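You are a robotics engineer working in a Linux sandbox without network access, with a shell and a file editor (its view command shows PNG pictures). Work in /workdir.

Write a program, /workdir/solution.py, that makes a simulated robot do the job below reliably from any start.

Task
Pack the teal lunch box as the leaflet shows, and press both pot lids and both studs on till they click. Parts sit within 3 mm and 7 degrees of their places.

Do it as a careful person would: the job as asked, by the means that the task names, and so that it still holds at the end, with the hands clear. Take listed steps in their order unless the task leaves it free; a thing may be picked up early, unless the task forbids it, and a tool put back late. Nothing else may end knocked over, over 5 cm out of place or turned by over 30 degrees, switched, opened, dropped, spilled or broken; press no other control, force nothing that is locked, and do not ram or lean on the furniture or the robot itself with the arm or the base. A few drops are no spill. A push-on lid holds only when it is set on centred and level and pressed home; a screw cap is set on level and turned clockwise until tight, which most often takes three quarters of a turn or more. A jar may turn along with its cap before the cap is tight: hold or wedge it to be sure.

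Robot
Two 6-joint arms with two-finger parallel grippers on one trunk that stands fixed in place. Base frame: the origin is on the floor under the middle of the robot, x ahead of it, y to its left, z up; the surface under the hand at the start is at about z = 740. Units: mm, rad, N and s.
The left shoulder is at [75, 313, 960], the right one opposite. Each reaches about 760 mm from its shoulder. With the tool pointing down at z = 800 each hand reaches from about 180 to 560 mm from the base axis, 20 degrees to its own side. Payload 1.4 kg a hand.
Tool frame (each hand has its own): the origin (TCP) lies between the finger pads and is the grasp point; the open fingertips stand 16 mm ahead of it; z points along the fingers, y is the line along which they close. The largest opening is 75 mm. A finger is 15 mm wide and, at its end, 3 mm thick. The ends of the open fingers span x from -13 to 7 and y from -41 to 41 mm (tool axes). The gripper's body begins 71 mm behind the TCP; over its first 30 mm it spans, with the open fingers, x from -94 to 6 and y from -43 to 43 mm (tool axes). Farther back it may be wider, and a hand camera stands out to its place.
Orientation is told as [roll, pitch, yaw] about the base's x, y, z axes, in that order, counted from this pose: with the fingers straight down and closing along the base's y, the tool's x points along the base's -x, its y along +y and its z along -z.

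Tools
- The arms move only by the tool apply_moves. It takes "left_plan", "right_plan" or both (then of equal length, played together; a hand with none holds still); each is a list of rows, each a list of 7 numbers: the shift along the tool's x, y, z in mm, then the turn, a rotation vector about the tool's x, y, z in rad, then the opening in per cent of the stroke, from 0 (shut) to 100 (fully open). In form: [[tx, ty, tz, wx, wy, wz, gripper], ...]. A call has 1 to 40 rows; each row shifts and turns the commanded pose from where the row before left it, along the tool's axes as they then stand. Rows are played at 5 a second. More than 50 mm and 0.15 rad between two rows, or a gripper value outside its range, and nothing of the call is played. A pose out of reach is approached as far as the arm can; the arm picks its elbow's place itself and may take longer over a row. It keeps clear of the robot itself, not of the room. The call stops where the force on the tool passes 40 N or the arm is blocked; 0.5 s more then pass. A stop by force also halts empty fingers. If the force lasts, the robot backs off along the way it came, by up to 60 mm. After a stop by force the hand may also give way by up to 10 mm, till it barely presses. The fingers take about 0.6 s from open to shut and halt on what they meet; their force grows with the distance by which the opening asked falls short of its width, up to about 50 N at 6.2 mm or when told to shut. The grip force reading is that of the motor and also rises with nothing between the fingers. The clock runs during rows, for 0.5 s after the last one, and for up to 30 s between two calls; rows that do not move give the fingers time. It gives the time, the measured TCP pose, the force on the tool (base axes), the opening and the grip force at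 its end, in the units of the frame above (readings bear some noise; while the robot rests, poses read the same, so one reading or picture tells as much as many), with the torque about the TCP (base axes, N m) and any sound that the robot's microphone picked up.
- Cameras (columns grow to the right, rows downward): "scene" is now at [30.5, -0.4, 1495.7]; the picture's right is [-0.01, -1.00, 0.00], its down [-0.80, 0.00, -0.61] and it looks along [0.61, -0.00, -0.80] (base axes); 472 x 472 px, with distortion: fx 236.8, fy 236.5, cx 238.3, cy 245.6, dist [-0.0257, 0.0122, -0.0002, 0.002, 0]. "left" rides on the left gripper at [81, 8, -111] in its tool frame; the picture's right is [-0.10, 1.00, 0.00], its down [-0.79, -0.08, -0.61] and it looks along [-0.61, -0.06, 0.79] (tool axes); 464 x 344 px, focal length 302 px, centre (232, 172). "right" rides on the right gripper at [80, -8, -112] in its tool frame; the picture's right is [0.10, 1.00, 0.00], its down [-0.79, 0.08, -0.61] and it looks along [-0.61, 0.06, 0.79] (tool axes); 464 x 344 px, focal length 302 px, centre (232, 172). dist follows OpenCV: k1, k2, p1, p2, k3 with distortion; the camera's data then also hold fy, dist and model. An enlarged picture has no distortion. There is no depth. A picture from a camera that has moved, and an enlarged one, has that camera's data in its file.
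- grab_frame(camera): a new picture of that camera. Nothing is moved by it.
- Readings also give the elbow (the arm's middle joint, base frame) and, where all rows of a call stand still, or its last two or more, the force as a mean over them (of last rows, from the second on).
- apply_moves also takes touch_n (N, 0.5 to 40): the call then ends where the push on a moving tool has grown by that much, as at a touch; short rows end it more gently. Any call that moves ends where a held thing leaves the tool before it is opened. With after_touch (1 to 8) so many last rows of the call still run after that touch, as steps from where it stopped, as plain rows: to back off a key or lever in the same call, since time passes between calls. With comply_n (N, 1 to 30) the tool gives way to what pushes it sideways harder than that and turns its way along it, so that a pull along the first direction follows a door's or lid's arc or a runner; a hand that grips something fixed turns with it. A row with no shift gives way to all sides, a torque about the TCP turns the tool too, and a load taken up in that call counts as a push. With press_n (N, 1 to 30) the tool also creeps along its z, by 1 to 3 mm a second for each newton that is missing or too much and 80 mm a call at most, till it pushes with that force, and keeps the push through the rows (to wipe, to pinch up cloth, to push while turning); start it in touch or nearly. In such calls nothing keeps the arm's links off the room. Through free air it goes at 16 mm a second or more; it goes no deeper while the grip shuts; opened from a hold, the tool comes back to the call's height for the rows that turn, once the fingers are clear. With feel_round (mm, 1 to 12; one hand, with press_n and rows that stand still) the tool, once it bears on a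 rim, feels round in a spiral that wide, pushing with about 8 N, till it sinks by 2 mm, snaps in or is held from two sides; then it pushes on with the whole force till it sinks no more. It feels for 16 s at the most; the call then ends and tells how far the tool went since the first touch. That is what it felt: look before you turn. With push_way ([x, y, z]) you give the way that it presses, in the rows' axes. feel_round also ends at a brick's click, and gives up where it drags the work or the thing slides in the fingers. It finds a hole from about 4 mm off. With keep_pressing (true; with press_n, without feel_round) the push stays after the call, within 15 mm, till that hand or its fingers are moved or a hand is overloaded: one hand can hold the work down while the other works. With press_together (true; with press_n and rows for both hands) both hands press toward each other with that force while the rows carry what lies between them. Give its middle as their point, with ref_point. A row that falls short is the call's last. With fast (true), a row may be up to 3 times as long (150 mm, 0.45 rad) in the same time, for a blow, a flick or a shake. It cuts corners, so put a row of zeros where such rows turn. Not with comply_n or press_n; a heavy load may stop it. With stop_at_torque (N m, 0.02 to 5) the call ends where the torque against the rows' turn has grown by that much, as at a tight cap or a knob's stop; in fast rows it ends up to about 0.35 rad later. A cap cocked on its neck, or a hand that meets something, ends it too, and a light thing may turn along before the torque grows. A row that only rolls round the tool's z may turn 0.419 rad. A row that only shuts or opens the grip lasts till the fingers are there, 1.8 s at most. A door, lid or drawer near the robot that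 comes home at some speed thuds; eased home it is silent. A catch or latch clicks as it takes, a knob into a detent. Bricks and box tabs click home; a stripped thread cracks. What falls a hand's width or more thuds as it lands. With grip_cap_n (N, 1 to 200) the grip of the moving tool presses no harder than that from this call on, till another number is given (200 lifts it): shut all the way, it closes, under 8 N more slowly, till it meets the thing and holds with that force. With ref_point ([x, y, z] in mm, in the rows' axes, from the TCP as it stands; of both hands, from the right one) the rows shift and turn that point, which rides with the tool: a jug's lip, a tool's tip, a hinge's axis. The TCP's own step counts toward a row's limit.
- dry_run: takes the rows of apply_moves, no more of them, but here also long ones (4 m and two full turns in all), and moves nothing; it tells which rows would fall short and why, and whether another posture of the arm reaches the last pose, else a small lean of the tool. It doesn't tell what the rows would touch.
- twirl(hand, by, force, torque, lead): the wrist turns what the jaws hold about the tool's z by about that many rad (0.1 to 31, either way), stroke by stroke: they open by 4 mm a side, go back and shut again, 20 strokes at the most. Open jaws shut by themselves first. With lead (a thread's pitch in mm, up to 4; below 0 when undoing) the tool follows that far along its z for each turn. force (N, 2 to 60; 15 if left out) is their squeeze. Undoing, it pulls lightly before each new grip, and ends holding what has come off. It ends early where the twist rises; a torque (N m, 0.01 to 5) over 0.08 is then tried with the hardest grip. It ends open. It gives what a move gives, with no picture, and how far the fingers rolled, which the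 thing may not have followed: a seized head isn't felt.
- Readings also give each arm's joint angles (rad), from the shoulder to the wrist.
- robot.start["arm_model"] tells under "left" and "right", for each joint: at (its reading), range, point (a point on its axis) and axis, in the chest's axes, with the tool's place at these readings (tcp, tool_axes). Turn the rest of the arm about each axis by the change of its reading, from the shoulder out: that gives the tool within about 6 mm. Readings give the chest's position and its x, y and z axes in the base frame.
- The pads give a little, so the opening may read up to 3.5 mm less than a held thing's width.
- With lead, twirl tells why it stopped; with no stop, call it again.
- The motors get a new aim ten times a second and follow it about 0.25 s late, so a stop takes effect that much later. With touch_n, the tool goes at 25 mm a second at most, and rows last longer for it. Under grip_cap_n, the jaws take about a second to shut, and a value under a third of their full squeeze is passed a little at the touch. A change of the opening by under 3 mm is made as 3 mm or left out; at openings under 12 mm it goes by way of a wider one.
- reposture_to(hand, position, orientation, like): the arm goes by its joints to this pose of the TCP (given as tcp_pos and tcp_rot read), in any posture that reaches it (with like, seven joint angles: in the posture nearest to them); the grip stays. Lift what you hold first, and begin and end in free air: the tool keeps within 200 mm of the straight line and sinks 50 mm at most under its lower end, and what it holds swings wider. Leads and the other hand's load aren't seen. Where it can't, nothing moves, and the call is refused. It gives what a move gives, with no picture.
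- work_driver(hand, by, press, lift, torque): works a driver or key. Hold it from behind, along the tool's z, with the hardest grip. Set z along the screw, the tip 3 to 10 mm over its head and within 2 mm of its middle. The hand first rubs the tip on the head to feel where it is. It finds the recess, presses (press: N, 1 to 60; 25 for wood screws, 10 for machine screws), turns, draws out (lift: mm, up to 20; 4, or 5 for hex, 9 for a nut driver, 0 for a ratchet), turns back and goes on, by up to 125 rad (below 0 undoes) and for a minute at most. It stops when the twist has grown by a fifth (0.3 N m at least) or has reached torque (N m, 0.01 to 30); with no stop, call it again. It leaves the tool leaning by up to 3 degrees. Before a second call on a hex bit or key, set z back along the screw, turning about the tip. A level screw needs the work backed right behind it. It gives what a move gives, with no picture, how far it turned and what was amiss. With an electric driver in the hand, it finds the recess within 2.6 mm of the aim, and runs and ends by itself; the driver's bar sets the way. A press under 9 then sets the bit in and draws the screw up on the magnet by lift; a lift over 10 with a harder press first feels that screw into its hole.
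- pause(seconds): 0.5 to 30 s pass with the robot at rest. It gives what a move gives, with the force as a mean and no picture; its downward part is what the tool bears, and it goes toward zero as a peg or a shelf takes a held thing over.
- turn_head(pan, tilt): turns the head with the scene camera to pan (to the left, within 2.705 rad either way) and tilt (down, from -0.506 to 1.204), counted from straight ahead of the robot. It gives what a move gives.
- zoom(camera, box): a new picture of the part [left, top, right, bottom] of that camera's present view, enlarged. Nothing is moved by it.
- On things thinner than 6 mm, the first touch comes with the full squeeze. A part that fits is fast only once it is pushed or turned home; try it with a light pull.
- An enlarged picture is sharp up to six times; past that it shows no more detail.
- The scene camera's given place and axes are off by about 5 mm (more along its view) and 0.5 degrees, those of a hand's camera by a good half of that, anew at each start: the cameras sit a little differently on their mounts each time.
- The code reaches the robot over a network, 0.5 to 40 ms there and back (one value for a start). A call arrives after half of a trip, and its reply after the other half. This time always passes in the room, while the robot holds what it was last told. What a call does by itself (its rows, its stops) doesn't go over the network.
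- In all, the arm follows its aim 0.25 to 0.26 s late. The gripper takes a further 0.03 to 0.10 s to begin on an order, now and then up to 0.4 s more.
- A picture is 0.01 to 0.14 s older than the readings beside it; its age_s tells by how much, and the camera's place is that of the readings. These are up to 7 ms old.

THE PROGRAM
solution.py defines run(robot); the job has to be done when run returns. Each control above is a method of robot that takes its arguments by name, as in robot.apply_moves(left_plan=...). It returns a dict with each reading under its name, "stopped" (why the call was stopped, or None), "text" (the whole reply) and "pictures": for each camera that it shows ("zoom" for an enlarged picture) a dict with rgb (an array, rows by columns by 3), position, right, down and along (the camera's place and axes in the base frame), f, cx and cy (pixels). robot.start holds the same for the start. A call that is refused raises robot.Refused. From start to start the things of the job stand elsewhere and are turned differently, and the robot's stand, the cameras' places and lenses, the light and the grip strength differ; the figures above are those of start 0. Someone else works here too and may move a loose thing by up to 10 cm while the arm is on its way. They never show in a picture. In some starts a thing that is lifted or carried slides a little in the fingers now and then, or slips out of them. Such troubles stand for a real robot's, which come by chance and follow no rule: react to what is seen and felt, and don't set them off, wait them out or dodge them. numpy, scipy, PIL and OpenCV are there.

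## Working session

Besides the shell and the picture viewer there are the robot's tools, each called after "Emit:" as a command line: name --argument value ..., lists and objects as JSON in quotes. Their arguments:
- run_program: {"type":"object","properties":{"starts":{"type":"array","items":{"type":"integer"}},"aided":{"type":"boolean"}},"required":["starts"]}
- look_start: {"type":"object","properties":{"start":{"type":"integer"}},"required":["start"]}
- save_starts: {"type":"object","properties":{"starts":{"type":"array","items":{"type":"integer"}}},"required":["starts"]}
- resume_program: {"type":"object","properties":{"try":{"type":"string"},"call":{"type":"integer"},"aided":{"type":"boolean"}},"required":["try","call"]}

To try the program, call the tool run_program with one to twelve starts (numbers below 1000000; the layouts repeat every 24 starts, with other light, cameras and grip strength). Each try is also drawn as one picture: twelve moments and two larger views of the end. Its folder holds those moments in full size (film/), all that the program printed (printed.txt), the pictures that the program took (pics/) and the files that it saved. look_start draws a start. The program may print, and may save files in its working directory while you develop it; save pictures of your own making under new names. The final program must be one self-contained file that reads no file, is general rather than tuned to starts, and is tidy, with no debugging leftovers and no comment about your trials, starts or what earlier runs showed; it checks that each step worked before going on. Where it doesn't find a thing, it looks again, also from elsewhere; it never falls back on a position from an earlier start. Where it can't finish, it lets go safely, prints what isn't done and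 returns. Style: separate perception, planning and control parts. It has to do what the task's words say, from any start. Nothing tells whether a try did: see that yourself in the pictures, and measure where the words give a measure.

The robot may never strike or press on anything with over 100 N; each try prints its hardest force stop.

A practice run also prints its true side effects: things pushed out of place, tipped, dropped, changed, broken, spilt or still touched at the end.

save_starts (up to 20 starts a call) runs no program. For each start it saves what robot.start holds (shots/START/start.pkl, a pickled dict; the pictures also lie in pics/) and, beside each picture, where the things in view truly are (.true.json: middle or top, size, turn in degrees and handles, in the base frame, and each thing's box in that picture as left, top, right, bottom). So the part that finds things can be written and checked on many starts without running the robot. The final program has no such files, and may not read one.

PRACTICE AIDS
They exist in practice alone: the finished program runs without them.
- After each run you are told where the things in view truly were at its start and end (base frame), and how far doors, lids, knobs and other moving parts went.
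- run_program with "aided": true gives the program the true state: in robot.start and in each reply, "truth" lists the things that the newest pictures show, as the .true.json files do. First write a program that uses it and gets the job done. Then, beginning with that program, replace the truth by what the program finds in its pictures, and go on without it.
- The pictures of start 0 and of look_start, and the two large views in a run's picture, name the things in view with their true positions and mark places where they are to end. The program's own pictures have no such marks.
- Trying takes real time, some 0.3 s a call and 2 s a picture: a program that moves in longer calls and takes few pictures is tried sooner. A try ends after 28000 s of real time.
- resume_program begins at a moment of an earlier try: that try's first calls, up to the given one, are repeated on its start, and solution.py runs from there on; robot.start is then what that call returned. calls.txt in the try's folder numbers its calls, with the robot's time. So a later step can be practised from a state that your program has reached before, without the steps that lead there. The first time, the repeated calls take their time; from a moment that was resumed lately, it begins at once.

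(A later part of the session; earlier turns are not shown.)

```bash
cd /workdir; cat src/g_plan.py
```

```text
# ----------------------------------------------------------------------------------------------
# Planning: grasps, stopovers, routes and viewpoints
# ----------------------------------------------------------------------------------------------

OPEN_TO_TAKE, OPEN_TO_RETAKE, OPEN_TO_LEAVE = 8.0, 2.5, 1.0  # the least room for the fingers beyond the thing's width
PASSING, BACK_OFF = 12.0, 100.0  # when a thing changes hands: the same room, and how far a hand draws back


def finger_points():
    """Points through both fingers: x, y beyond the opening, z, the side, and how far out in the finger (0 to 1)."""
    points = []
    for z in (16, 13, 10, 6, 2, -2, -6, -10, -15, -21, -28, -35, -42, -50):
        x0, x1, y0, y1 = (np.interp(-z, -FINGER[:, 0], column) for column in FINGER.T[1:])
        for x in np.linspace(x0, x1, 2 + int((x1 - x0) / (4.5 if z > -20 else 12))):
            points += [(x, side * (y0 + out * (y1 - y0)), z, side, out) for out in (0, 0.5, 1) for side in (-1, 1)]
    return np.float32(points)


FINGER_POINTS = finger_points()
BODY_POINTS = np.vstack([surface_points(PALM, 22), surface_points(CAMERA, 22), WRIST], dtype=np.float32)


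def swept_fingers(widths, openings):
    """For each grip, points through the room that the fingers sweep from the opening to the width."""
    widths, openings = np.float32(widths)[:, None], np.float32(openings)[:, None]
    points = np.tile(FINGER_POINTS[:, :3], (len(widths), 1, 1))
    points[..., 1] += FINGER_POINTS[:, 3] * (widths + FINGER_POINTS[:, 4] * (openings - widths)) / 2
    return points


HAND_POINTS = np.vstack([swept_fingers([0], [STROKE])[0], BODY_POINTS])


def carried(poses, points):
    """The points in each of the poses."""
    poses = np.float32(poses)
    return points @ poses[:, :3, :3].transpose(0, 2, 1) + poses[:, None, :3, 3]


def crowding(terrain, tools, widths, spare):
    """A cost for tool poses that grows as the hand comes near anything, and is infinite if it touches."""
    swept = swept_fingers(widths, np.minimum(widths + spare, STROKE))
    tight, near, wide = terrain.clearance(carried(tools, swept), (0, 1, 2))
    body, = terrain.clearance(carried(tools, BODY_POINTS))
    cost = 0.12 * np.clip(4 - tight, 0, 5) + 1.2 * (near < -0.3) + 0.4 * (wide < -0.3) + 0.04 * np.clip(20 - body, 0, 20)
    return np.where((tight > -0.3) & (body > 4), cost + 2.0 * (wide < -20) * (spare > OPEN_TO_LEAVE), np.inf)


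@dataclass(eq=False)
class Grasps:
    """Ways to hold a kind of thing, as the tool's poses in its axes; its symmetries give the rest."""
    poses: np.ndarray
    widths: np.ndarray
    costs: np.ndarray


def pinch_offsets(half):
    """Where the pads may bear on a face that reaches so far from its middle."""
    if half < 12:
        offsets = [0, max(8.5 - half, half - 5), max(10 - half, half - 5), max(half - 3.5, 0)]
    else:
        offsets = [0, half - 5, half - 10, half - 15] + ([12, 40] if half > 60 else [])
    return {way * offset for offset in offsets for way in (-1, 1)}


@cache
def grasps_of(kind):
    halves, axes, found = np.array(kind.size) / 2, np.eye(3), []
    tip = np.array([(x, 0, z - PINCH) for z, *xs in FINGER[:5, :3] for x in xs])
    for closing in {2: (0, 1, 2), 4: (0, 2), ROUND: (0,)}[kind.sides]:
        across = [k for k in range(3) if k != closing]
        offsets = [pinch_offsets(halves[k]) if kind.sides != ROUND or k == 2 else {0.0} for k in across]
        for angle in np.radians(np.arange(0, 360, 7.5)) if kind.size[closing] < STROKE - 6 else ():
            along = np.cos(angle) * axes[across[0]] + np.sin(angle) * axes[across[1]]
            R = np.array([np.cross(axes[closing], along), axes[closing], along]).T
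            for pinch in np.array(list(itertools.product(*offsets))) @ axes[across]:
                margins = np.maximum(halves - np.abs(pinch), 0)[across]
                bite = (halves - ((pinch + tip @ R.T) * np.sign(pinch)).min(axis=0))[across].min()
                if (pinch * along).max() < 0.01 and bite > 1.3 and (np.count_nonzero(pinch) < 2 or margins.min() > 9
                                                                    or halves.max() > 60):
                    depth = min(margins.min(), 14) + 16 - PINCH
                    edge_on = kind.size[closing] < 6  # the camera cannot tell how a plate sits that is held by its faces
                    found.append((pose(R, pinch) @ shift(0, 0, -PINCH), kind.size[closing],
                                  0.07 * (21 - depth) + 4.0 * edge_on))
    poses, widths, costs = map(np.array, zip(*found))
    hand = np.concatenate([swept_fingers(widths + 10, widths + 10)[:, ::3], np.tile(BODY_POINTS, (len(widths), 1, 1))], 1)
    points, free = carried(poses, hand), np.ones(len(poses), bool)
    for solid, _ in kind.solids:
        low, high = solid.corners.min(axis=0) - 1, solid.corners.max(axis=0) + 1
        free &= ~((points > low) & (points < high)).all(axis=2).any(axis=1)
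    return Grasps(poses[free], widths[free], costs[free])


def held(thing):
    """The one grasp in which a thing is held."""
    return Grasps(inverse(thing.grip)[None], np.array([thing.width]), np.zeros(1))


def askew(tools, skew, swing):
    """Tool poses turned about the pads for more reach, so that these meet a thing's faces at an angle.

    Skew tips the pads, and the thing will tip to meet them; swing turns them about the upright.
    """
    pads = tools @ shift(0, 0, PINCH) @ spin(EX, skew)
    pads[..., :3, :3] = turn(EZ * np.radians(swing)) @ pads[..., :3, :3]
    return pads @ shift(0, 0, -PINCH)


def tipped(thing, tool, grip):
    """The tool shifted so that a thing in skewed pads can tip over its foot to meet them."""
    pinch = apply(tool, PINCH * EZ)
    foot = np.r_[pinch[:2], apply(thing.pose, thing.kind.corners)[:, 2].min()]
    return shift(*(foot - apply(tool @ grip @ inverse(thing.pose), foot)) * (1, 1, 0)) @ tool


def room_between(width, tools, widths):
    """The room left between a hand at an opening and the other hand, in each of its poses in the first one's axes."""
    tips = carried(tools, swept_fingers(widths, widths + PASSING + 2)[:, ::2])
    body, room = carried(tools, BODY_POINTS), np.full(len(tools), np.inf)
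    pieces = [np.vstack(pair) for pair in zip(fingers(width), fingers(width + PASSING))]
    for solid, margin in [(Solid(piece), 0) for piece in pieces] + [(Solid(piece), 12) for piece in (PALM, CAMERA, WRIST)]:
        room = np.min([room, solid.distance(tips).min(axis=1) - margin, solid.distance(body).min(axis=1) - 12], axis=0)
    return room


def leaning_tools(outward):
    """Turns of the tool, and their leans in degrees, in which it points down and that way."""
    leans, yaws = np.mgrid[0:51:5, 0:360:15].reshape(2, -1)
    return np.array([spin(np.cross(outward, EZ), lean) @ spin(EZ, yaw) @ pose(DOWN)
                     for lean, yaw in zip(leans, yaws)]), leans


def descent(worth, tolls, starts):
    """On a grid, the cheapest path from any of the starts, with tolls on the way, to a cell that is worth stopping in."""
    steps = np.linalg.norm(np.mgrid[-1:2, -1:2], axis=0) * 0.3
    for _ in range(100):
        worth = np.minimum(worth, grey_erosion(worth, structure=-steps) + tolls + 0.1)
    path = [min(map(tuple, starts), key=lambda cell: worth[cell])]
    while True:
        row, column = path[-1]
        near = worth[row - 1:row + 2, column - 1:column + 2] + steps
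        if not near.min() < worth[row, column]:
        path.append(tuple(np.add(np.unravel_index(near.argmin(), (3, 3)), (row - 1, column - 1))))


def strain(mount, tools, middle):
    """A cost for tool poses that grows with the lean, the weight's lever and nearness to the arm's limits."""
    cost, down = np.full(len(tools), np.inf), np.flatnonzero(tools[:, 2, 2] < -np.cos(np.radians(62)))
    tools = tools[down]
    ease = np.minimum(mount.ease(tools), mount.ease(raised(tools, 70)) + 0.4)
    arm = np.linalg.norm((tools[:, :2, 3] + PINCH * tools[:, :2, 2] - middle[:2]), axis=1)
    lean = np.arccos(np.clip(-tools[:, 2, 2], 0, 1))
    cost[down] = np.where(ease > 0, 1.5 * (1 - np.minimum(ease, 1)) ** 2 + 0.8 * lean ** 2 + 0.025 * arm, np.inf)
    return cost


@dataclass(eq=False)
class Leg:
    """One carry: the hand, its pose in the thing's axes, and whether it goes right to the goal."""
    hand: str
    grasp: np.ndarray
    width: float
    cost: float
    direct: bool = False
    skew: float = 0.0
    swing: float = 0.0
    offer: np.ndarray = None  # the pose of the other tool, if that hands the thing over

    @property
    def spare(self):
        return 0.4 * abs(self.skew) + 0.6 * abs(self.swing)

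    def tool(self, T):
        """Where the tool takes the thing in that pose."""
        return askew(T @ self.grasp, self.skew, self.swing)


class Planner:
    LEG_COST, HANDOVER_COST, FAILURE_COST = 3.0, 9.0, 1.5
    SLANTS = sorted(itertools.product(range(-24, 25, 4), (0,)), key=np.linalg.norm) + [
        (skew, swing * way) for swing in (10, 20, 28, 34, 40) for skew in (0, 4, -4, 8, -8, 14, -14) for way in (-1, 1)]
    OFFERS = np.array([pose(R) for R in Rotation.random(3000, random_state=0).as_matrix()])
    COLUMNS = [cylinder(80, (TABLE, 1250), centre=(60, y)) for y in (-300, 300)]  # the arms' bases
    BOUNDS = [block((-60, 166), both(1700), (TABLE, 918)), block((775, 900), both(1700), (TABLE, 1100))]  # robot, wall
    CLEARANCE = 20.0  # under the hand and its load on the way

    def __init__(self, world, mounts):
        self.world, self.mounts = world, mounts
        self.failures, self.failed_handovers = [], 0  # failures: the tool's poses in which taking or putting went wrong

    def terrain(self, but=None, columns=True):
        return self.world.terrain(but, [COUNTER + self.world.middle, *self.BOUNDS, *self.COLUMNS * columns])

    def rate(self, kind, T, terrain, spare, grasps=None, hands=HANDS, slant=(0, 0)):
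        """For a thing in a pose: the cost of each grasp, by hand, symmetry and grasp."""
        grasps = grasps or grasps_of(kind)
        tools = askew(((T @ kind.symmetries)[:, None] @ grasps.poses).reshape(-1, 4, 4), *slant)
        costs = np.array([strain(self.mounts[hand], tools, T[:3, 3]) for hand in hands])
        for failure in self.failures:
            unlike = np.sum(((tools - failure)[:, :3] / (0.4, 0.4, 0.4, 20)) ** 2, axis=(1, 2))
            costs += self.FAILURE_COST * np.exp(-unlike)
        widths, useful = np.tile(grasps.widths, len(kind.symmetries)), np.flatnonzero(np.isfinite(costs).any(axis=0))
        for part in np.array_split(useful, 1 + len(useful) // 300):
            costs[:, part] += crowding(terrain, tools[part], widths[part], spare)
        return costs.reshape(len(hands), len(kind.symmetries), -1)

    def first_leg(self, thing, goal):
        """The first carry of the cheapest way to the goal, with changes of grip on the table or in the air; or None."""
        roomy = self.first_leg_with(OPEN_TO_TAKE, thing, goal)
        if roomy is not None and roomy.cost < 2 * self.LEG_COST:
            return roomy
        tight = self.first_leg_with(OPEN_TO_RETAKE, thing, goal)
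        return roomy if tight is None or (roomy is not None and roomy.cost < tight.cost + self.LEG_COST) else tight

    def first_leg_with(self, spare, thing, goal):
        kind, terrain, grasps = thing.kind, self.terrain(but=thing), grasps_of(thing.kind)
        direct, slants, taking = self.rate(kind, goal, terrain, OPEN_TO_LEAVE).min(axis=1), [], []
        for skew, swing in self.SLANTS:
            size, toll = abs(skew) + abs(swing), 0.15 * abs(skew) + 0.4 * abs(swing)
            if not taking or (np.min(taking, axis=(0, 2)) + direct.clip(0, 10)).min() > 2.0 + 0.1 * size + toll:
                costs = self.rate(kind, thing.pose, terrain, spare + 0.4 * size, slant=(skew, swing))
                taking.append(costs + grasps.costs * (1 + size / 3) + toll)
                slants.append((skew, swing))
        taking = np.array(taking)
        start = taking.min(axis=(0, 2))
        total = start + direct
        if total.min() > start.min() + self.LEG_COST + 1:
            onward = self.ways_on(thing, terrain, direct)[0]
            total = start + onward
            for hand, grasp in np.array(np.unravel_index(start.argsort(axis=None)[:40], start.shape)).T:
                passed = self.handover(HANDS[hand], thing, grasps.poses[grasp], grasps.widths[grasp], onward,
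                                       total.min() - start[hand, grasp] if np.isfinite(start[hand, grasp]) else 0)
                if passed is not None:
                    total[hand, grasp] = start[hand, grasp] + passed.cost
        if not np.isfinite(total.min()):
            return None
        hand, grasp = np.unravel_index(total.argmin(), total.shape)
        slant, symmetry = np.unravel_index(taking[:, hand, :, grasp].argmin(), (len(slants), len(kind.symmetries)))
        return Leg(HANDS[hand], kind.symmetries[symmetry] @ grasps.poses[grasp], grasps.widths[grasp], total.min(),
                   total.min() >= (start + direct)[hand, grasp], *slants[slant])

    def ways_on(self, thing, terrain, direct):
        """The cost of the rest of the way, with up to two stopovers: for each hand and grasp, and from each stopover."""
        poses, costs = self.stopovers(thing, terrain)
        flat = costs.reshape(len(poses), direct.size)
        taking = flat + np.tile(grasps_of(thing.kind).costs, len(HANDS)) + self.LEG_COST
        onward = direct.ravel()
        for _ in range(2):
            rest = (taking + onward).min(axis=1)
            onward = np.minimum(onward, (flat + rest[:, None]).min(axis=0, initial=np.inf))
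        return onward.reshape(direct.shape), rest

    def change_of_grip(self, hand, thing, goal):
        """The best way on for a held thing: a free spot to put it on, and a handover if that is better. Or None."""
        terrain = self.terrain()
        onward, rest = self.ways_on(thing, terrain, self.rate(thing.kind, goal, terrain, OPEN_TO_LEAVE).min(axis=1))
        poses, costs = self.stopovers(thing, terrain, held(thing), [hand])
        costs = costs.ravel() + np.minimum(rest, 100)
        best = costs.min(initial=np.inf)
        return (poses[costs.argmin()] if np.isfinite(best) else None,
                self.handover(hand, thing, inverse(thing.grip), thing.width, onward, best))

    def handover(self, hand, thing, grasp, width, onward, limit):
        """The best leg that begins with the other hand taking a thing from this one, if it costs less than the limit."""
        taker, kind, grasps, best = 1 - HANDS.index(hand), thing.kind, grasps_of(thing.kind), None
        tools = (inverse(grasp) @ kind.symmetries)[:, None] @ grasps.poses
        toll = self.HANDOVER_COST + self.LEG_COST * self.failed_handovers
        costs = np.where(tools[..., 2, 2] < -0.15, toll + grasps.costs + onward[taker], np.inf)
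        order = np.array(np.unravel_index(costs.argsort(axis=None), costs.shape))[:, :(costs < limit).sum()]
        for symmetries, picks in np.array_split(order[:, :1200], 8, axis=1) if thing.may_tip else ():
            if len(picks) and costs[symmetries[0], picks[0]] < limit:
                room = room_between(width, tools[symmetries, picks], grasps.widths[picks])
                rated = np.where(room > 2.5, costs[symmetries, picks] + 0.1 * np.clip(10 - room, 0, 10) ** 2, np.inf)
                for k in rated.argsort()[:8]:
                    if rated[k] < limit and (offer := self.offer(hand, tools[symmetries[k], picks[k]])) is not None:
                        best, limit = Leg(HANDS[taker], kind.symmetries[symmetries[k]] @ grasps.poses[picks[k]],
                                          grasps.widths[picks[k]], rated[k], offer=offer), rated[k]
        return best

    def offer(self, hand, other):
        """A pose of a tool in free air for which the other tool can be at that pose from it; or None."""
        giving = shift(400, 0, 970) @ self.OFFERS
        worth = np.full(len(giving), np.inf)
        for name, tools in zip((hand, HANDS[1 - HANDS.index(hand)]), (giving, giving @ other)):
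            mount, inward = self.mounts[name], tools[:, 1, 2] * (-1 if name == "left" else 1)
            worth = np.min([worth, mount.ease(tools), mount.ease(tools @ shift(0, 0, -BACK_OFF)), 3 * (inward - 0.4),
                            3 * (0.45 - tools[:, 2, 2])], axis=0)
        return giving[worth.argmax()] if worth.max() > 0.3 else None

    def stopovers(self, thing, terrain, grasps=None, hands=HANDS):
        """Poses on free spots of the table, and the cost of each grasp there by hand."""
        kind, grasps, poses, costs = thing.kind, grasps or grasps_of(thing.kind), [], []
        spots, bare = self.free_spots(terrain, kind.radius), Terrain()
        for rest in kind.rests if thing.may_tip else kind.rests[:1]:
            tools = (rest @ kind.symmetries)[:, None] @ grasps.poses
            symmetry, grasp = np.nonzero(tools[..., 2, 2] < -np.cos(np.radians(58)))
            tools, rest = tools[symmetry, grasp] @ np.eye(4), kind.standing(rest, TABLE)
            tight = crowding(bare, shift(450, 0, rest[2, 3]) @ tools, grasps.widths[grasp], OPEN_TO_TAKE)
            tools, grasp, tight = (a[np.isfinite(tight)] for a in (tools, grasp, tight))
            upright_round = kind.sides == ROUND and abs(rest[2, 2]) > 0.5
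            for spot, yaw in itertools.product(spots, range(0, 1 if upright_round else 360, 30)):
                T = shift(*spot, 0) @ spin(EZ, yaw)
                placed, cost = raised(T @ tools, rest[2, 3]), np.full((len(hands), len(grasps.costs)), np.inf)
                for row, hand in zip(cost, hands):
                    each = strain(self.mounts[hand], placed, T[:3, 3]) + tight + 0.15 / kind.steadiness(rest)
                    useful = np.flatnonzero(np.isfinite(each))
                    blocked = terrain.clearance(carried(placed[useful], BODY_POINTS[::3]))[0] < 12
                    np.minimum.at(row, grasp[useful[~blocked]], each[useful[~blocked]])
                poses.append(T @ rest)
                costs.append(cost)
        return poses, np.float32(costs).reshape(len(poses), len(hands), len(grasps.costs))

    def free_spots(self, terrain, radius):
        """Up to three places on the bare table, apart from each other, with the most room about them."""
        room = cv2.distanceTransform(np.uint8(terrain.maps[-1] < TABLE + 1), cv2.DIST_L2, 3)
        grid = [np.array([x, y]) for x in range(250, 420, 10) for y in np.arange(-380, 381, 10) + self.world.middle[1]]
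        spots = []

        def worth(spot):
            space = room[tuple(np.int32(spot - Terrain.CORNER))] - radius
            return min(space, 50) - 0.04 * abs(spot[1]) - 0.05 * abs(spot[0] - 330) if space > 8 else -np.inf

        for spot in sorted(grid, key=worth, reverse=True):
            if len(spots) < 3 and worth(spot) > -np.inf and all(np.linalg.norm(spot - s) > 110 for s in spots):
                spots.append(spot)
        return spots

    def put_down(self, hand, thing, goal):
        """The goal in that turn among a held thing's symmetries which suits the hand best, or None."""
        costs = self.rate(thing.kind, goal, self.terrain(), OPEN_TO_LEAVE, held(thing), [hand]).ravel()
        return goal @ thing.kind.symmetries[costs.argmin()] if np.isfinite(costs.min()) else None

    def anyhow(self, thing):
        """The pose in which a held thing meets a free spot of the table when the tool points down."""
        spot = next(iter(self.free_spots(self.terrain(), thing.kind.radius)), (300, self.world.middle[1]))
        T = shift(*spot, TABLE + 17) @ pose(DOWN) @ thing.grip
        return max(T, thing.kind.standing(T, TABLE), key=lambda T: T[2, 3])

    def towing(self, thing):
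        """How to draw a flat thing nearer with the shut fingers on its top: a hand, and its poses on the way, if any."""
        T, terrain, cell = thing.pose, self.terrain(but=thing), 4
        (thickness, width, length), along = sorted(thing.kind.size), T[:3, np.argmax(thing.kind.size)]
        hand, level = HANDS[int(T[1, 3] < 0)], self.world.ground(T[:3, 3])
        mount, corners = self.mounts[hand], apply(T, thing.kind.corners)
        if corners[:, 2].max() > level + 25 or thickness > 16:
            return hand, []
        places = np.moveaxis(np.mgrid[:Terrain.SHAPE[0]:cell, :Terrain.SHAPE[1]:cell], 0, -1) + Terrain.CORNER
        free = np.abs(terrain.maps[0, ::cell, ::cell] - level) < 1
        free &= (places[..., 0] < 755) & (np.abs(places[..., 1] - self.world.middle[1]) < 520)
        lack = np.maximum(width / 2 + 12 - cell * distance_transform_edt(free), 0)
        reach = np.maximum(np.linalg.norm(places - mount.kinematics.base[:2], axis=2), 540)
        heads = T[:3, 3] + np.outer((-1, 1), along) * (length - 0.8 * width) / 2 * (length > 2 * width)
        starts = np.int32((heads[:, :2] - Terrain.CORNER) / cell + 0.5)
        path = descent(reach + 3 * lack, 0.005 * lack ** 2 + 1000 * (lack > 16), starts)
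        path = gaussian_filter1d(places[tuple(path.T)], 3.0, axis=0, mode="nearest")
        path = np.c_[path, np.full(len(path), level + thickness)][::3]
        turns, leans = leaning_tools(unit((path.mean(axis=0) - mount.kinematics.base) * (1, 1, 0)))
        tools = np.array([shift(*point) @ turns @ shift(0, 0, -FINGER[0, 0]) for point in path])
        flat = tools.reshape(-1, 4, 4)
        tips, body = (terrain.clearance(carried(flat, points), (k,))[0]
                      for points, k in ((swept_fingers([0], [0])[0], 0), (BODY_POINTS, -1)))
        ease = np.minimum(mount.ease(flat), mount.ease(raised(flat, 40)) + 0.2)
        counts = np.cumprod(((ease > 0.2) & (tips > -2) & (body > 6)).reshape(len(path), -1), axis=0).sum(axis=0)
        best = (counts - leans / 20 + np.minimum(body, 20).reshape(len(path), -1).min(axis=0) / 100).argmax()
        return hand, tools[:counts[best], best]

    def opening(self, tool, width, thing, least):
        """The widest useful opening of the fingers about a thing that keeps them off its neighbours."""
        openings = np.minimum(width + np.array([22, 18, 14, 11, 8, 6, 4]).clip(least), STROKE)
        swept = carried(np.tile(tool, (len(openings), 1, 1)), swept_fingers(np.full(len(openings), width), openings))
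        tight, near = self.terrain(but=thing).clearance(swept, (0, 1))
        free = np.flatnonzero(near > min(tight[-1], 1.0) - 1.0)
        return openings[free[0] if len(free) else -1]

    def route(self, hand, start, goal, load=None):
        """Stretches of poses that lead low but clear from start to above the goal: up, over by the joints, down."""
        mount, terrain = self.mounts[hand], self.terrain(columns=False)
        points = [HAND_POINTS]
        if load is not None:
            points += [np.float32(apply(load.grip, load.kind.skin))]
        points = np.vstack(points)

        def lifts(poses):
            return np.maximum(self.CLEARANCE - terrain.clearance(carried(poses, points))[0], 0)

        first, last = (within_reach(mount, raised(T, lift)) for T, lift in zip((start, goal), lifts([start, goal])))
        a, b, best = mount.joints(first), mount.joints(last), None
        shares = np.linspace(0, 1, 3 + int(np.abs(b - a).max() / 0.03))
        for bulge in (0, 0.3, 0.6, 1.0):
            inward = bulge * (HOME - (a + b) / 2) * (0, 1, 1, 1, 1, 0)
            poses = np.array([mount.tool(a + (b - a) * s + 4 * s * (1 - s) * inward) for s in shares])
            poses = poses if load is None else kept_level(mount, poses, shares)
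            needed = maximum_filter1d(lifts(poses), 5)
            poses[:, 2, 3] += arch(shares, needed)
            worth = min(mount.ease(poses).min(), -0.1) - needed.max() / 1000 - bulge / 20
            if best is None or worth > best[0]:
                best = worth, poses
            if worth > -0.2:
                break
        return [[best[1][0]], list(best[1]), [last]]

    def lookouts(self):
        """Points to look at in order to see the whole table."""
        return [np.array([x, self.world.middle[1] + y, TABLE]) for y in (420, 140, -140, -420) for x in (250, 430, 610)]

    def viewpoint(self, hand, point, distance, roll, across):
        """A free tool pose from which the hand's camera looks at a point, best square to a direction; or None."""
        mount, poses, costs = self.mounts[hand], [], []
        for yaw, lean, farther in itertools.product(range(-180, 180, 15), range(-45, 46, 15), (1, 1.25, 1.5)):
            T = spin(EZ, yaw) @ spin(EY, -lean) @ pose(DOWN)
            sight = unit(T[:3, :3] @ (-0.45, 0, 0.89))
            poses.append(pose(T[:3, :3], point - distance * farther * sight - T[:3, :3] @ mount.eye[:3, 3]))
            costs.append(abs(lean) / 50 + 3 * farther + 9 * abs(sight @ across))
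        poses = np.array(poses)
        clearance, = self.terrain().clearance(carried(poses, HAND_POINTS))
        eyes = carried(poses, mount.eye[None, :3, 3])[:, 0]
        costs = costs + np.abs(mount.kinematics.joints(poses)[:, 5] - roll)
        costs[(mount.ease(poses) < 0.4) | (clearance < 55) | (eyes[:, 0] < min(point[0], 200))] = np.inf
        return poses[costs.argmin()] if np.isfinite(costs.min()) else None


def within_reach(mount, T):
    """T, drawn a little towards the arm's base if it is too far for the arm."""
    inward = unit((mount.kinematics.base - T[:3, 3]) * (1, 1, 0))
    return next((near for step in range(0, 25, 3) if mount.ease(near := shift(*inward * step) @ T) > -0.1), T)


def arch(xs, heights):
    """The lowest line over the heights that never dips."""
    points = np.c_[np.r_[xs, xs[0], xs[-1]], np.r_[heights, -1, -1]]
    top = np.sort([k for k in ConvexHull(points).vertices if k < len(xs)])
    return np.interp(xs, xs[top], heights[top])


def kept_level(mount, poses, shares):
    """The poses turned so that a load tips no more on the way than it must, if the arm can follow that."""
    level = poses.copy()
    for T, share in zip(level, shares):
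        up = unit((1 - share) * poses[0, 2, :3] + share * poses[-1, 2, :3])
        T[:3, :3] = turn_onto(T[:3, :3] @ up, EZ) @ T[:3, :3]
    return level if mount.ease(level).min() > min(mount.ease(poses).min(), 0.1) - 0.1 else poses
```

```bash
cd /workdir; cat dev/sv3.py; cat dev/sv2.py; cat tmp/drops.txt; dev/sum.sh 034_start64 | sed 's/{search[^}]*}//g; s/{SCOUT[^}]*}//g' | cut -c1-1500
```

```text
"""sv3.py RUN[:n] KINDNAME : list the fits tried for a kind in a survey"""
from rp import *
name,_,n=sys.argv[1].partition(':');R=Run(name);n=int(n) if n else min(k for k in R.looks if R.looks[k]['hand']=='scene')
G=globals();K=G[sys.argv[2]];bf=best_fit;L=[]
def best_fit(view,kind,T,spread,others,tries):
    f=bf(view,kind,T,spread,others,tries)
    if kind.name==K.name: L.append((tries,[k for k in 'LYING_LEVEL LEANING LYING_ANYHOW PERCHED SEATED NEARLY_SEATED'.split() if np.allclose(G[k],spread)],T,f))
    return f
import rp;rp.best_fit=best_fit
j,v=R.redo(n);truth={}
for k in range(n,j.robot.n+1):
    for u in R.calls[k].get('truth') or []: truth[(u['name'],tuple(u['centre']))]=u
j.robot.truth=list(truth.values());t=[t for t in j.world.things if t.kind.name==K.name][0]
for tries,nm,T,f in L:
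    if f.quality>float(sys.argv[3] if len(sys.argv)>3 else .4): print(tries,nm,'guess',error(t,T),'->',error(t,f.pose),'z%.2f q %.2f n %d'%(f.pose[2,2],f.quality,f.count))
"""sv2.py RUN[:n]... : redo a survey (first one by default), compare with truth"""
from rp import *
import time
for a in sys.argv[1:]:
    if '=' in a or a in('v','show'): continue
    name,_,n=a.partition(':');R=Run(name);n=int(n) if n else min(k for k in R.looks if R.looks[k]['hand']=='scene')
    t0=time.process_time();j,v=R.redo(n);dt=time.process_time()-t0;W=j.world
    truth={}
    for k in range(n,j.robot.n+1):
        for u in R.calls[k].get('truth') or []: truth[(u['name'],tuple(u['centre']))]=u
    j.robot.truth=list(truth.values());out=[]
    for t in W.loose():
        if t.pose is None: out.append(short(t)+':LOST');continue
        e=error(t,t.pose);m=re.search(r'ERR\[(.*)\] tilt (\d+)/(\S+)',e)
        if m and t.kind is not STUD or m and np.linalg.norm(np.array(m[1].split(),float))<40:
            d=np.array(m[1].split(),float);tt=float(m[3]);tilt=np.degrees(np.arccos(np.clip(t.pose[2,2],-1,1)))
            if t.kind.two_way: tilt,tt=min(tilt,180-tilt),min(tt,180-tt)
            if np.linalg.norm(d)>(4.5) or abs(tilt-tt)>5 or 'v' in sys.argv: out.append(f'{short(t)}:{d.round()} {tilt:.0f}/{tt:.0f}')
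    print(a,'%.0fs'%dt,' '.join(out),flush=True)
    if 'show' in sys.argv: cv2.imwrite('../tmp/a.png',draw(v,[(t.kind,t.pose,W.solids(but=t)) for t in W.known()],globals(),1)[:,:,::-1])
025_start25:125 025_start25:169 025_start25:302 025_start25:533 025_start25:806 025_start27:130 025_start27:179 025_start27:338 025_start27:390 025_start32:129 025_start32:269 025_start32:517 025_start33:293 025_start33:586 025_start33:639 025_start33:759 #### 034_start64
  ## 0 divider @33: l w60 L5 ok(-0.3,0.7) ## 1 divider @65: l w60 L12 ok(-0.8,0.7) ## 2 divider @93: l w60 L20 ok(-0.9,0.4) ## 3 ice pack @122: l w15 L38 s4/0 ok(0.6,1.2) ## 4 sandwich @150: l w52 L1 ok(0.5,-0.6) ## 5 sandwich @170: l w52 L47 {TROUBLE the left arm was stopped: TEST: the held thing left the tool}  {RECOVERED san1 [560. 354. 786.] 3 ERR[0.1 1.5 1.5] tilt 3/0} ## 5 sandwich @192: l w52 L13 ok(0.7,-0.2) ## 6 cheese @215: l w48 L0  ok(0.0,0.7) ## 7 cucumber @236: l w35 L45  OFF(-0.6,-2.6) ## 7 cucumber @259: l w35 L15  ## 7 cucumber @261: l w35 L0 ok(-0.1,-0.5) ## 8 flapjack @285: l w48 L8  {TROUBLE the left arm was stopped: TEST: the held thing left the tool}  {RECOVERED fla [ 751. -113.  768.] 41 ERR[ 221.9 -266.7    3.2] tilt 41/0} ## 8 flapjack @309: r w32 L49 VIA   ## 8 flapjack @313:  r w32 L45 VIA   ## 8 flapjack @326:  r w32 L43 VIA  ## 8 flapjack @337: r w32 L37 VIA  ## 8 flapjack @339: r w48 L15 VIA   ## 8 flapjack @343: r w48 L7 VIA   ## 8 flapjack @347:  r w32 L56 VIA   ## 8 flapjack @360:  r w32 L42 VIA   {GIVE UP flapjack} ## 9 red pot @374: l w52 L1 ok(0.7,-1.2) ## 10 yellow pot @398: l w52 L1 ok(-0.6,0.5) ## 11 red pot lid @422: l w58 L0 {TROUBLE the left arm was stopped: TEST: the held thing left the tool}  {RECOVERED redpotlid [421.  28. 752.] 12 ERR[-1.1 -0.6 -0. ] tilt 12/12} ## 11 red pot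 lid @444: l w58 L5 snapF15 ok(0.1,0.1) ## 12 yellow pot lid @473: r w58 L42 snapF13 ok(0.1,-0.3) ## review: | fla [269.2 222.6] | cuc [-0.  -0.4] | san0 [ 0.
```

```bash
cd /workdir; awk '/== 8 flapjack @285/,/GIVE UP/' runs/034_start64/trace.txt | cut -c1-220 | head -70
```

```text
== 8 flapjack @285 t=337.6
  take fla left at [426. 362. 771.] w48 lean8 skew0/0 cost2.0 
  look#287 l cam0.4/0.2 lunbox:66 fooboa:82d2 fla:65 yelpot:81
   search [('fla', array([426., 362., 771.]))]
   #291 347.8s {'grip_cap_n': 3.5} w 45.3 g 10.6 F [-0.7, 0.8, 1.3]  
  look#295 l held[True 74 [-0.7 -0.1  0.   0.2 -0.1 -0. ]] cam0.2/0.1 lunbox:67 fooboa:87 yelpot:73 ERR[1.2 1.  0.8] tilt 0/0
  look#297 l held[True 72 [ 0.1  0.  -0.  -0.   0.   0.1]] cam0.7/0.2 lunbox:54 fooboa:36n15 lidboa:81 ERR[-0.8 -0.7  1. ] tilt 1/0
   #298 359.6s {} w 0.3 g 0.1 F [-2.0, 0.4, -1.0] STOP TEST: the held thing left the tool 
  TROUBLE the left arm was stopped: TEST: the held thing left the tool
  survey#302 cam0.1/0.0 lunbox:71d2 fooboa:79 lidboa:75d6 clelid:85 redpot:77 yelpot:72d2 redpotlid:95d2 yelpotlid:81 stu0:90 stu1:88
   search [('fla', array([ 751., -113.,  768.]))]
   lost: [] 6.5s
  RECOVERED fla [ 751. -113.  768.] 41 ERR[ 221.9 -266.7    3.2] tilt 41/0 
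== 8 flapjack @309 t=364.6
  take fla right at [ 751. -113.  768.] w32 lean49 skew0/0 cost10.9 VIA
  look#311 r cam0.0/0.0 
   search [('fla', None)]
  look#313 r cam0.0/0.0 lidboa:49n22
   search [('fla', None)]
== 8 flapjack @313 t=381.7
  survey#315 cam0.0/0.0 lunbox:70 fooboa:80 lidboa:75 clelid:85 redpot:77 yelpot:74 redpotlid:95 yelpotlid:80 stu0:90 stu1:88
   search [('fla', array([ 751., -113.,  769.]))]
   lost: [] 6.5s
  take fla right at [ 751. -113.  769.] w32 lean45 skew0/0 cost11.5 VIA
  look#324 r cam0.0/0.0 
   search [('fla', None)]
  look#326 r cam5.9/0.5 lidboa:52
   search [('fla', None)]
== 8 flapjack @326 t=411.5
  survey#328 cam0.0/0.0 lunbox:70 fooboa:80 lidboa:74 clelid:85 redpot:77 yelpot:74 redpotlid:95 yelpotlid:80 stu0:90 stu1:88
   search [('fla', array([ 752., -114.,  769.]))]
   lost: [] 6.4s
  take fla right at [ 752. -114.  769.] w32 lean43 skew0/0 cost11.7 VIA
  look#337 r cam0.0/0.0 
   search [('fla', array([ 627., -293.,  774.]))]
== 8 flapjack @337 t=433.4
  take fla right at [ 627. -293.  774.] w32 lean37 skew0/0 cost11.1 VIA
  look#339 r cam0.0/0.0 lidboa:42n33 fla:7n61
   search [('fla', array([ 556., -276.,  771.]))]
== 8 flapjack @339 t=441.9
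  take fla right at [ 556. -276.  771.] w48 lean15 skew0/0 cost5.5 VIA
  look#341 r cam2.7/0.5 lidboa:78 fla:8n69 stu1:81
   search [('fla', None)]
  look#343 r cam1.6/0.2 lidboa:52 clelid:84 stu1:90
   search [('fla', array([ 556., -284.,  772.]))]
== 8 flapjack @343 t=458.5
  take fla right at [ 556. -284.  772.] w48 lean7 skew0/0 cost5.9 VIA
  look#345 r cam1.8/0.3 lidboa:86 fla:8n64 stu1:94 yelpotlid:90
   search [('fla', None)]
  look#347 r cam0.5/0.1 lidboa:54 clelid:85 stu1:88
   search [('fla', None)]
== 8 flapjack @347 t=470.7
  survey#349 cam0.0/0.0 lunbox:70 fooboa:81 lidboa:74d2 clelid:85 redpot:79 yelpot:74 redpotlid:96 yelpotlid:80 stu0:90 stu1:87
   search [('fla', array([ 751., -113.,  769.]))]
   lost: [] 6.7s
  take fla right at [ 751. -113.  769.] w32 lean56 skew0/0 cost12.2 VIA
  look#358 r cam0.0/0.0 
   search [('fla', None)]
  look#360 r cam0.4/0.1 lidboa:64
   search [('fla', None)]
== 8 flapjack @360 t=499.6
  survey#362 cam0.0/0.0 lunbox:70 fooboa:81 lidboa:74 clelid:85 redpot:76 yelpot:75 redpotlid:95 yelpotlid:81 stu0:90 stu1:87
   search [('fla', array([ 751., -113.,  769.]))]
   lost: [] 6.2s
  take fla right at [ 751. -113.  769.] w32 lean42 skew0/0 cost12.6 VIA
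  look#371 r cam0.0/0.0 
   search [('fla', None)]
  look#373 r cam0.0/0.0 lidboa:35n28
   search [('fla', None)]
GIVE UP flapjack
```

```bash
cd /workdir; cat src/c_parts.py | sed -n 1,140p
```

```text
# ----------------------------------------------------------------------------------------------
# The parts, as convex pieces in their own axes (mm)
# ----------------------------------------------------------------------------------------------

TABLE = 740.0
ROUND = 24  # a round part is treated as having this many like sides


@dataclass(eq=False)
class Kind:
    """Shape, colours and handling of one kind of thing."""
    name: str
    size: tuple  # of the block or cylinder about the origin that the fingers take
    colours: str  # the names of those that its surface shows
    sides: int = 2  # how many turns about z leave it looking the same
    two_way: bool = True  # the same upside down
    topples: bool = True  # may lie on its side or its top even before it is handled
    squeeze: float = 25.0  # N
    outlines: list = field(default_factory=list)  # (corners, colour, style of the edge)
    solids: list = field(default_factory=list)  # (Solid, colour)
    seats: list = field(default_factory=list)  # (kind, pose) of what it is made to hold
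    mark: np.ndarray = None  # rows of points on the one end that has oats on it or is hollow

    def solid(self, corners, colour=None):
        self.solids.append((Solid(corners), colour))
        return self

    def outline(self, corners, colour, style="outer"):
        self.outlines.append((corners, colour, style))
        return self

    def piece(self, corners, colour):
        return self.solid(corners, colour).outline(corners, colour)

    def joined(self, parts):
        """The kind of thing that this one makes with other kinds in their poses on it."""
        whole = replace(self, outlines=list(self.outlines), solids=list(self.solids))
        for kind, T in parts:
            whole.outlines += [(apply(T, corners), colour, style) for corners, colour, style in kind.outlines]
            whole.solids += [(Solid(apply(T, solid.corners)), colour) for solid, colour in kind.solids]
        return whole

    def squashed(self, axis, share):
        """The same, pressed to a share of its width along an axis."""
        return replace(self, outlines=[], solids=[]).joined([(self, pose(np.eye(3) - (1 - share) * np.outer(axis, axis)))])

    @cached_property
    def corners(self):
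        points = np.vstack([solid.corners for solid, _ in self.solids])
        return points[ConvexHull(points).vertices]

    @cached_property
    def skin(self):
        return np.vstack([surface_points(solid.corners, np.clip(self.radius / 8, 5, 10)) for solid, _ in self.solids])

    @property
    def soft(self):
        return self.squeeze == GENTLE

    @cached_property
    def radius(self):
        return np.linalg.norm(self.corners, axis=1).max()

    @cached_property
    def symmetries(self):
        return np.array([spin(EZ, 360 * k / self.sides) @ spin(EX, flip)
                         for flip in (0, 180)[:1 + self.two_way] for k in range(self.sides)])

    @cached_property
    def rests(self):
        """The ways in which it can lie on a level top, upright first."""
        lying = [spin(EX, 90)] + [spin(EY, 90)] * (self.sides == 2) + [spin(EX, 180)] * (not self.two_way)
        return [T for T in [np.eye(4)] + lying if self.steadiness(T) > 0.15]

    def steadiness(self, T):
        """Its least width over its height, in a pose."""
        sizes = np.ptp(apply(T, self.corners), axis=0)
        return sizes[:2].min() / sizes[2]

    def odds(self, T):
        """A handicap for a pose in which a thing that stands steady is not upright."""
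        if T[2, 2] > 0.5:
            return 0.0
        return -0.06 * (self.steadiness(np.eye(4)) > 0.5) if self.topples else -0.15

    def standing(self, T, level):
        """T raised or lowered so that the thing's lowest point is at that level."""
        return raised(T, level - apply(T, self.corners)[:, 2].min())

    def likest(self, goal, T):
        """Of all poses in which the thing looks as it does at the goal, the nearest to T."""
        goal = max(goal @ self.symmetries, key=lambda other: np.sum(other[:3, :3] * T[:3, :3]))
        return pose(turn_onto(T[:3, 2], goal[:3, 2]) @ T[:3, :3], goal[:3, 3]) if self.sides == ROUND else goal


def brick(name, size, colour, edge, **traits):
    return Kind(name, size, colour, **traits).piece(block(*map(both, size), edge), colour)


def drum(name, width, height, colour, edge, **traits):
    kind = Kind(name, (width, width, height), colour, sides=ROUND, **traits)
    return kind.piece(cylinder(width / 2, both(height), edge, count=36), colour)


def hollow(radius, z):
    """Rings about the rim of a hollow end, from well inside to its outer edge."""
    return np.array([ring(radius + out, z, 48) for out in (-9, *np.arange(-5, 2.6, 0.5))])


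def make_sandwich():
    kind = Kind("sandwich", (52, 52, 46), "crumb ham green", sides=4, squeeze=GENTLE)
    kind.piece(block(both(51), both(51), both(12), 2.0), "bread glare")
    for way in (-1, 1):
        kind.piece(block(both(51), both(51), sorted((way * 11, way * 23)), 3.1), "bread glare")
        kind.piece(np.vstack([rectangle(both(width), both(width), way * z, 1.0)
                              for width, z in ((53, 6.2), (53, 7.8), (52, 10.7))]), "ham green")
        kind.outline(rectangle(both(49.4), both(49.4), way * 22.15, 2.2), "bread glare", "crease")
    return kind


def make_flapjack():
    kind = Kind("flapjack", (48, 32, 43), "brown", two_way=False, squeeze=GENTLE)
    kind.mark = np.array([[(x, y, 21.5) for x in range(-18, 19, 2)] for y in range(-10, 11, 2)])
    return kind.piece(block(*map(both, kind.size), 3.0), "brown crumb")


def make_cucumber():
    kind = drum("cucumber", 34.7, 44, "green pale", 0.0, squeeze=GENTLE)
    return kind.outline(ring(15.7, 22.05), "pale").outline(ring(15.7, -22.05), "pale")


def make_pot(colour, filling):
    kind = Kind(colour + " pot", (52, 52, 42), f"{colour} {filling}", ROUND, two_way=False, topples=False, squeeze=15.0)
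    kind.piece(np.vstack([ring(26, 21), ring(24.7, -20), ring(23.7, -21)]), colour).mark = hollow(24.3, 21)
    return kind.outline(ring(24.3, 21.05), kind.colours, "crease")


def make_pot_lid(colour):
    return drum(colour + " pot lid", 58, 12, colour, 0.8, two_way=False, topples=False, squeeze=35.0, mark=hollow(26.5, -6))
```

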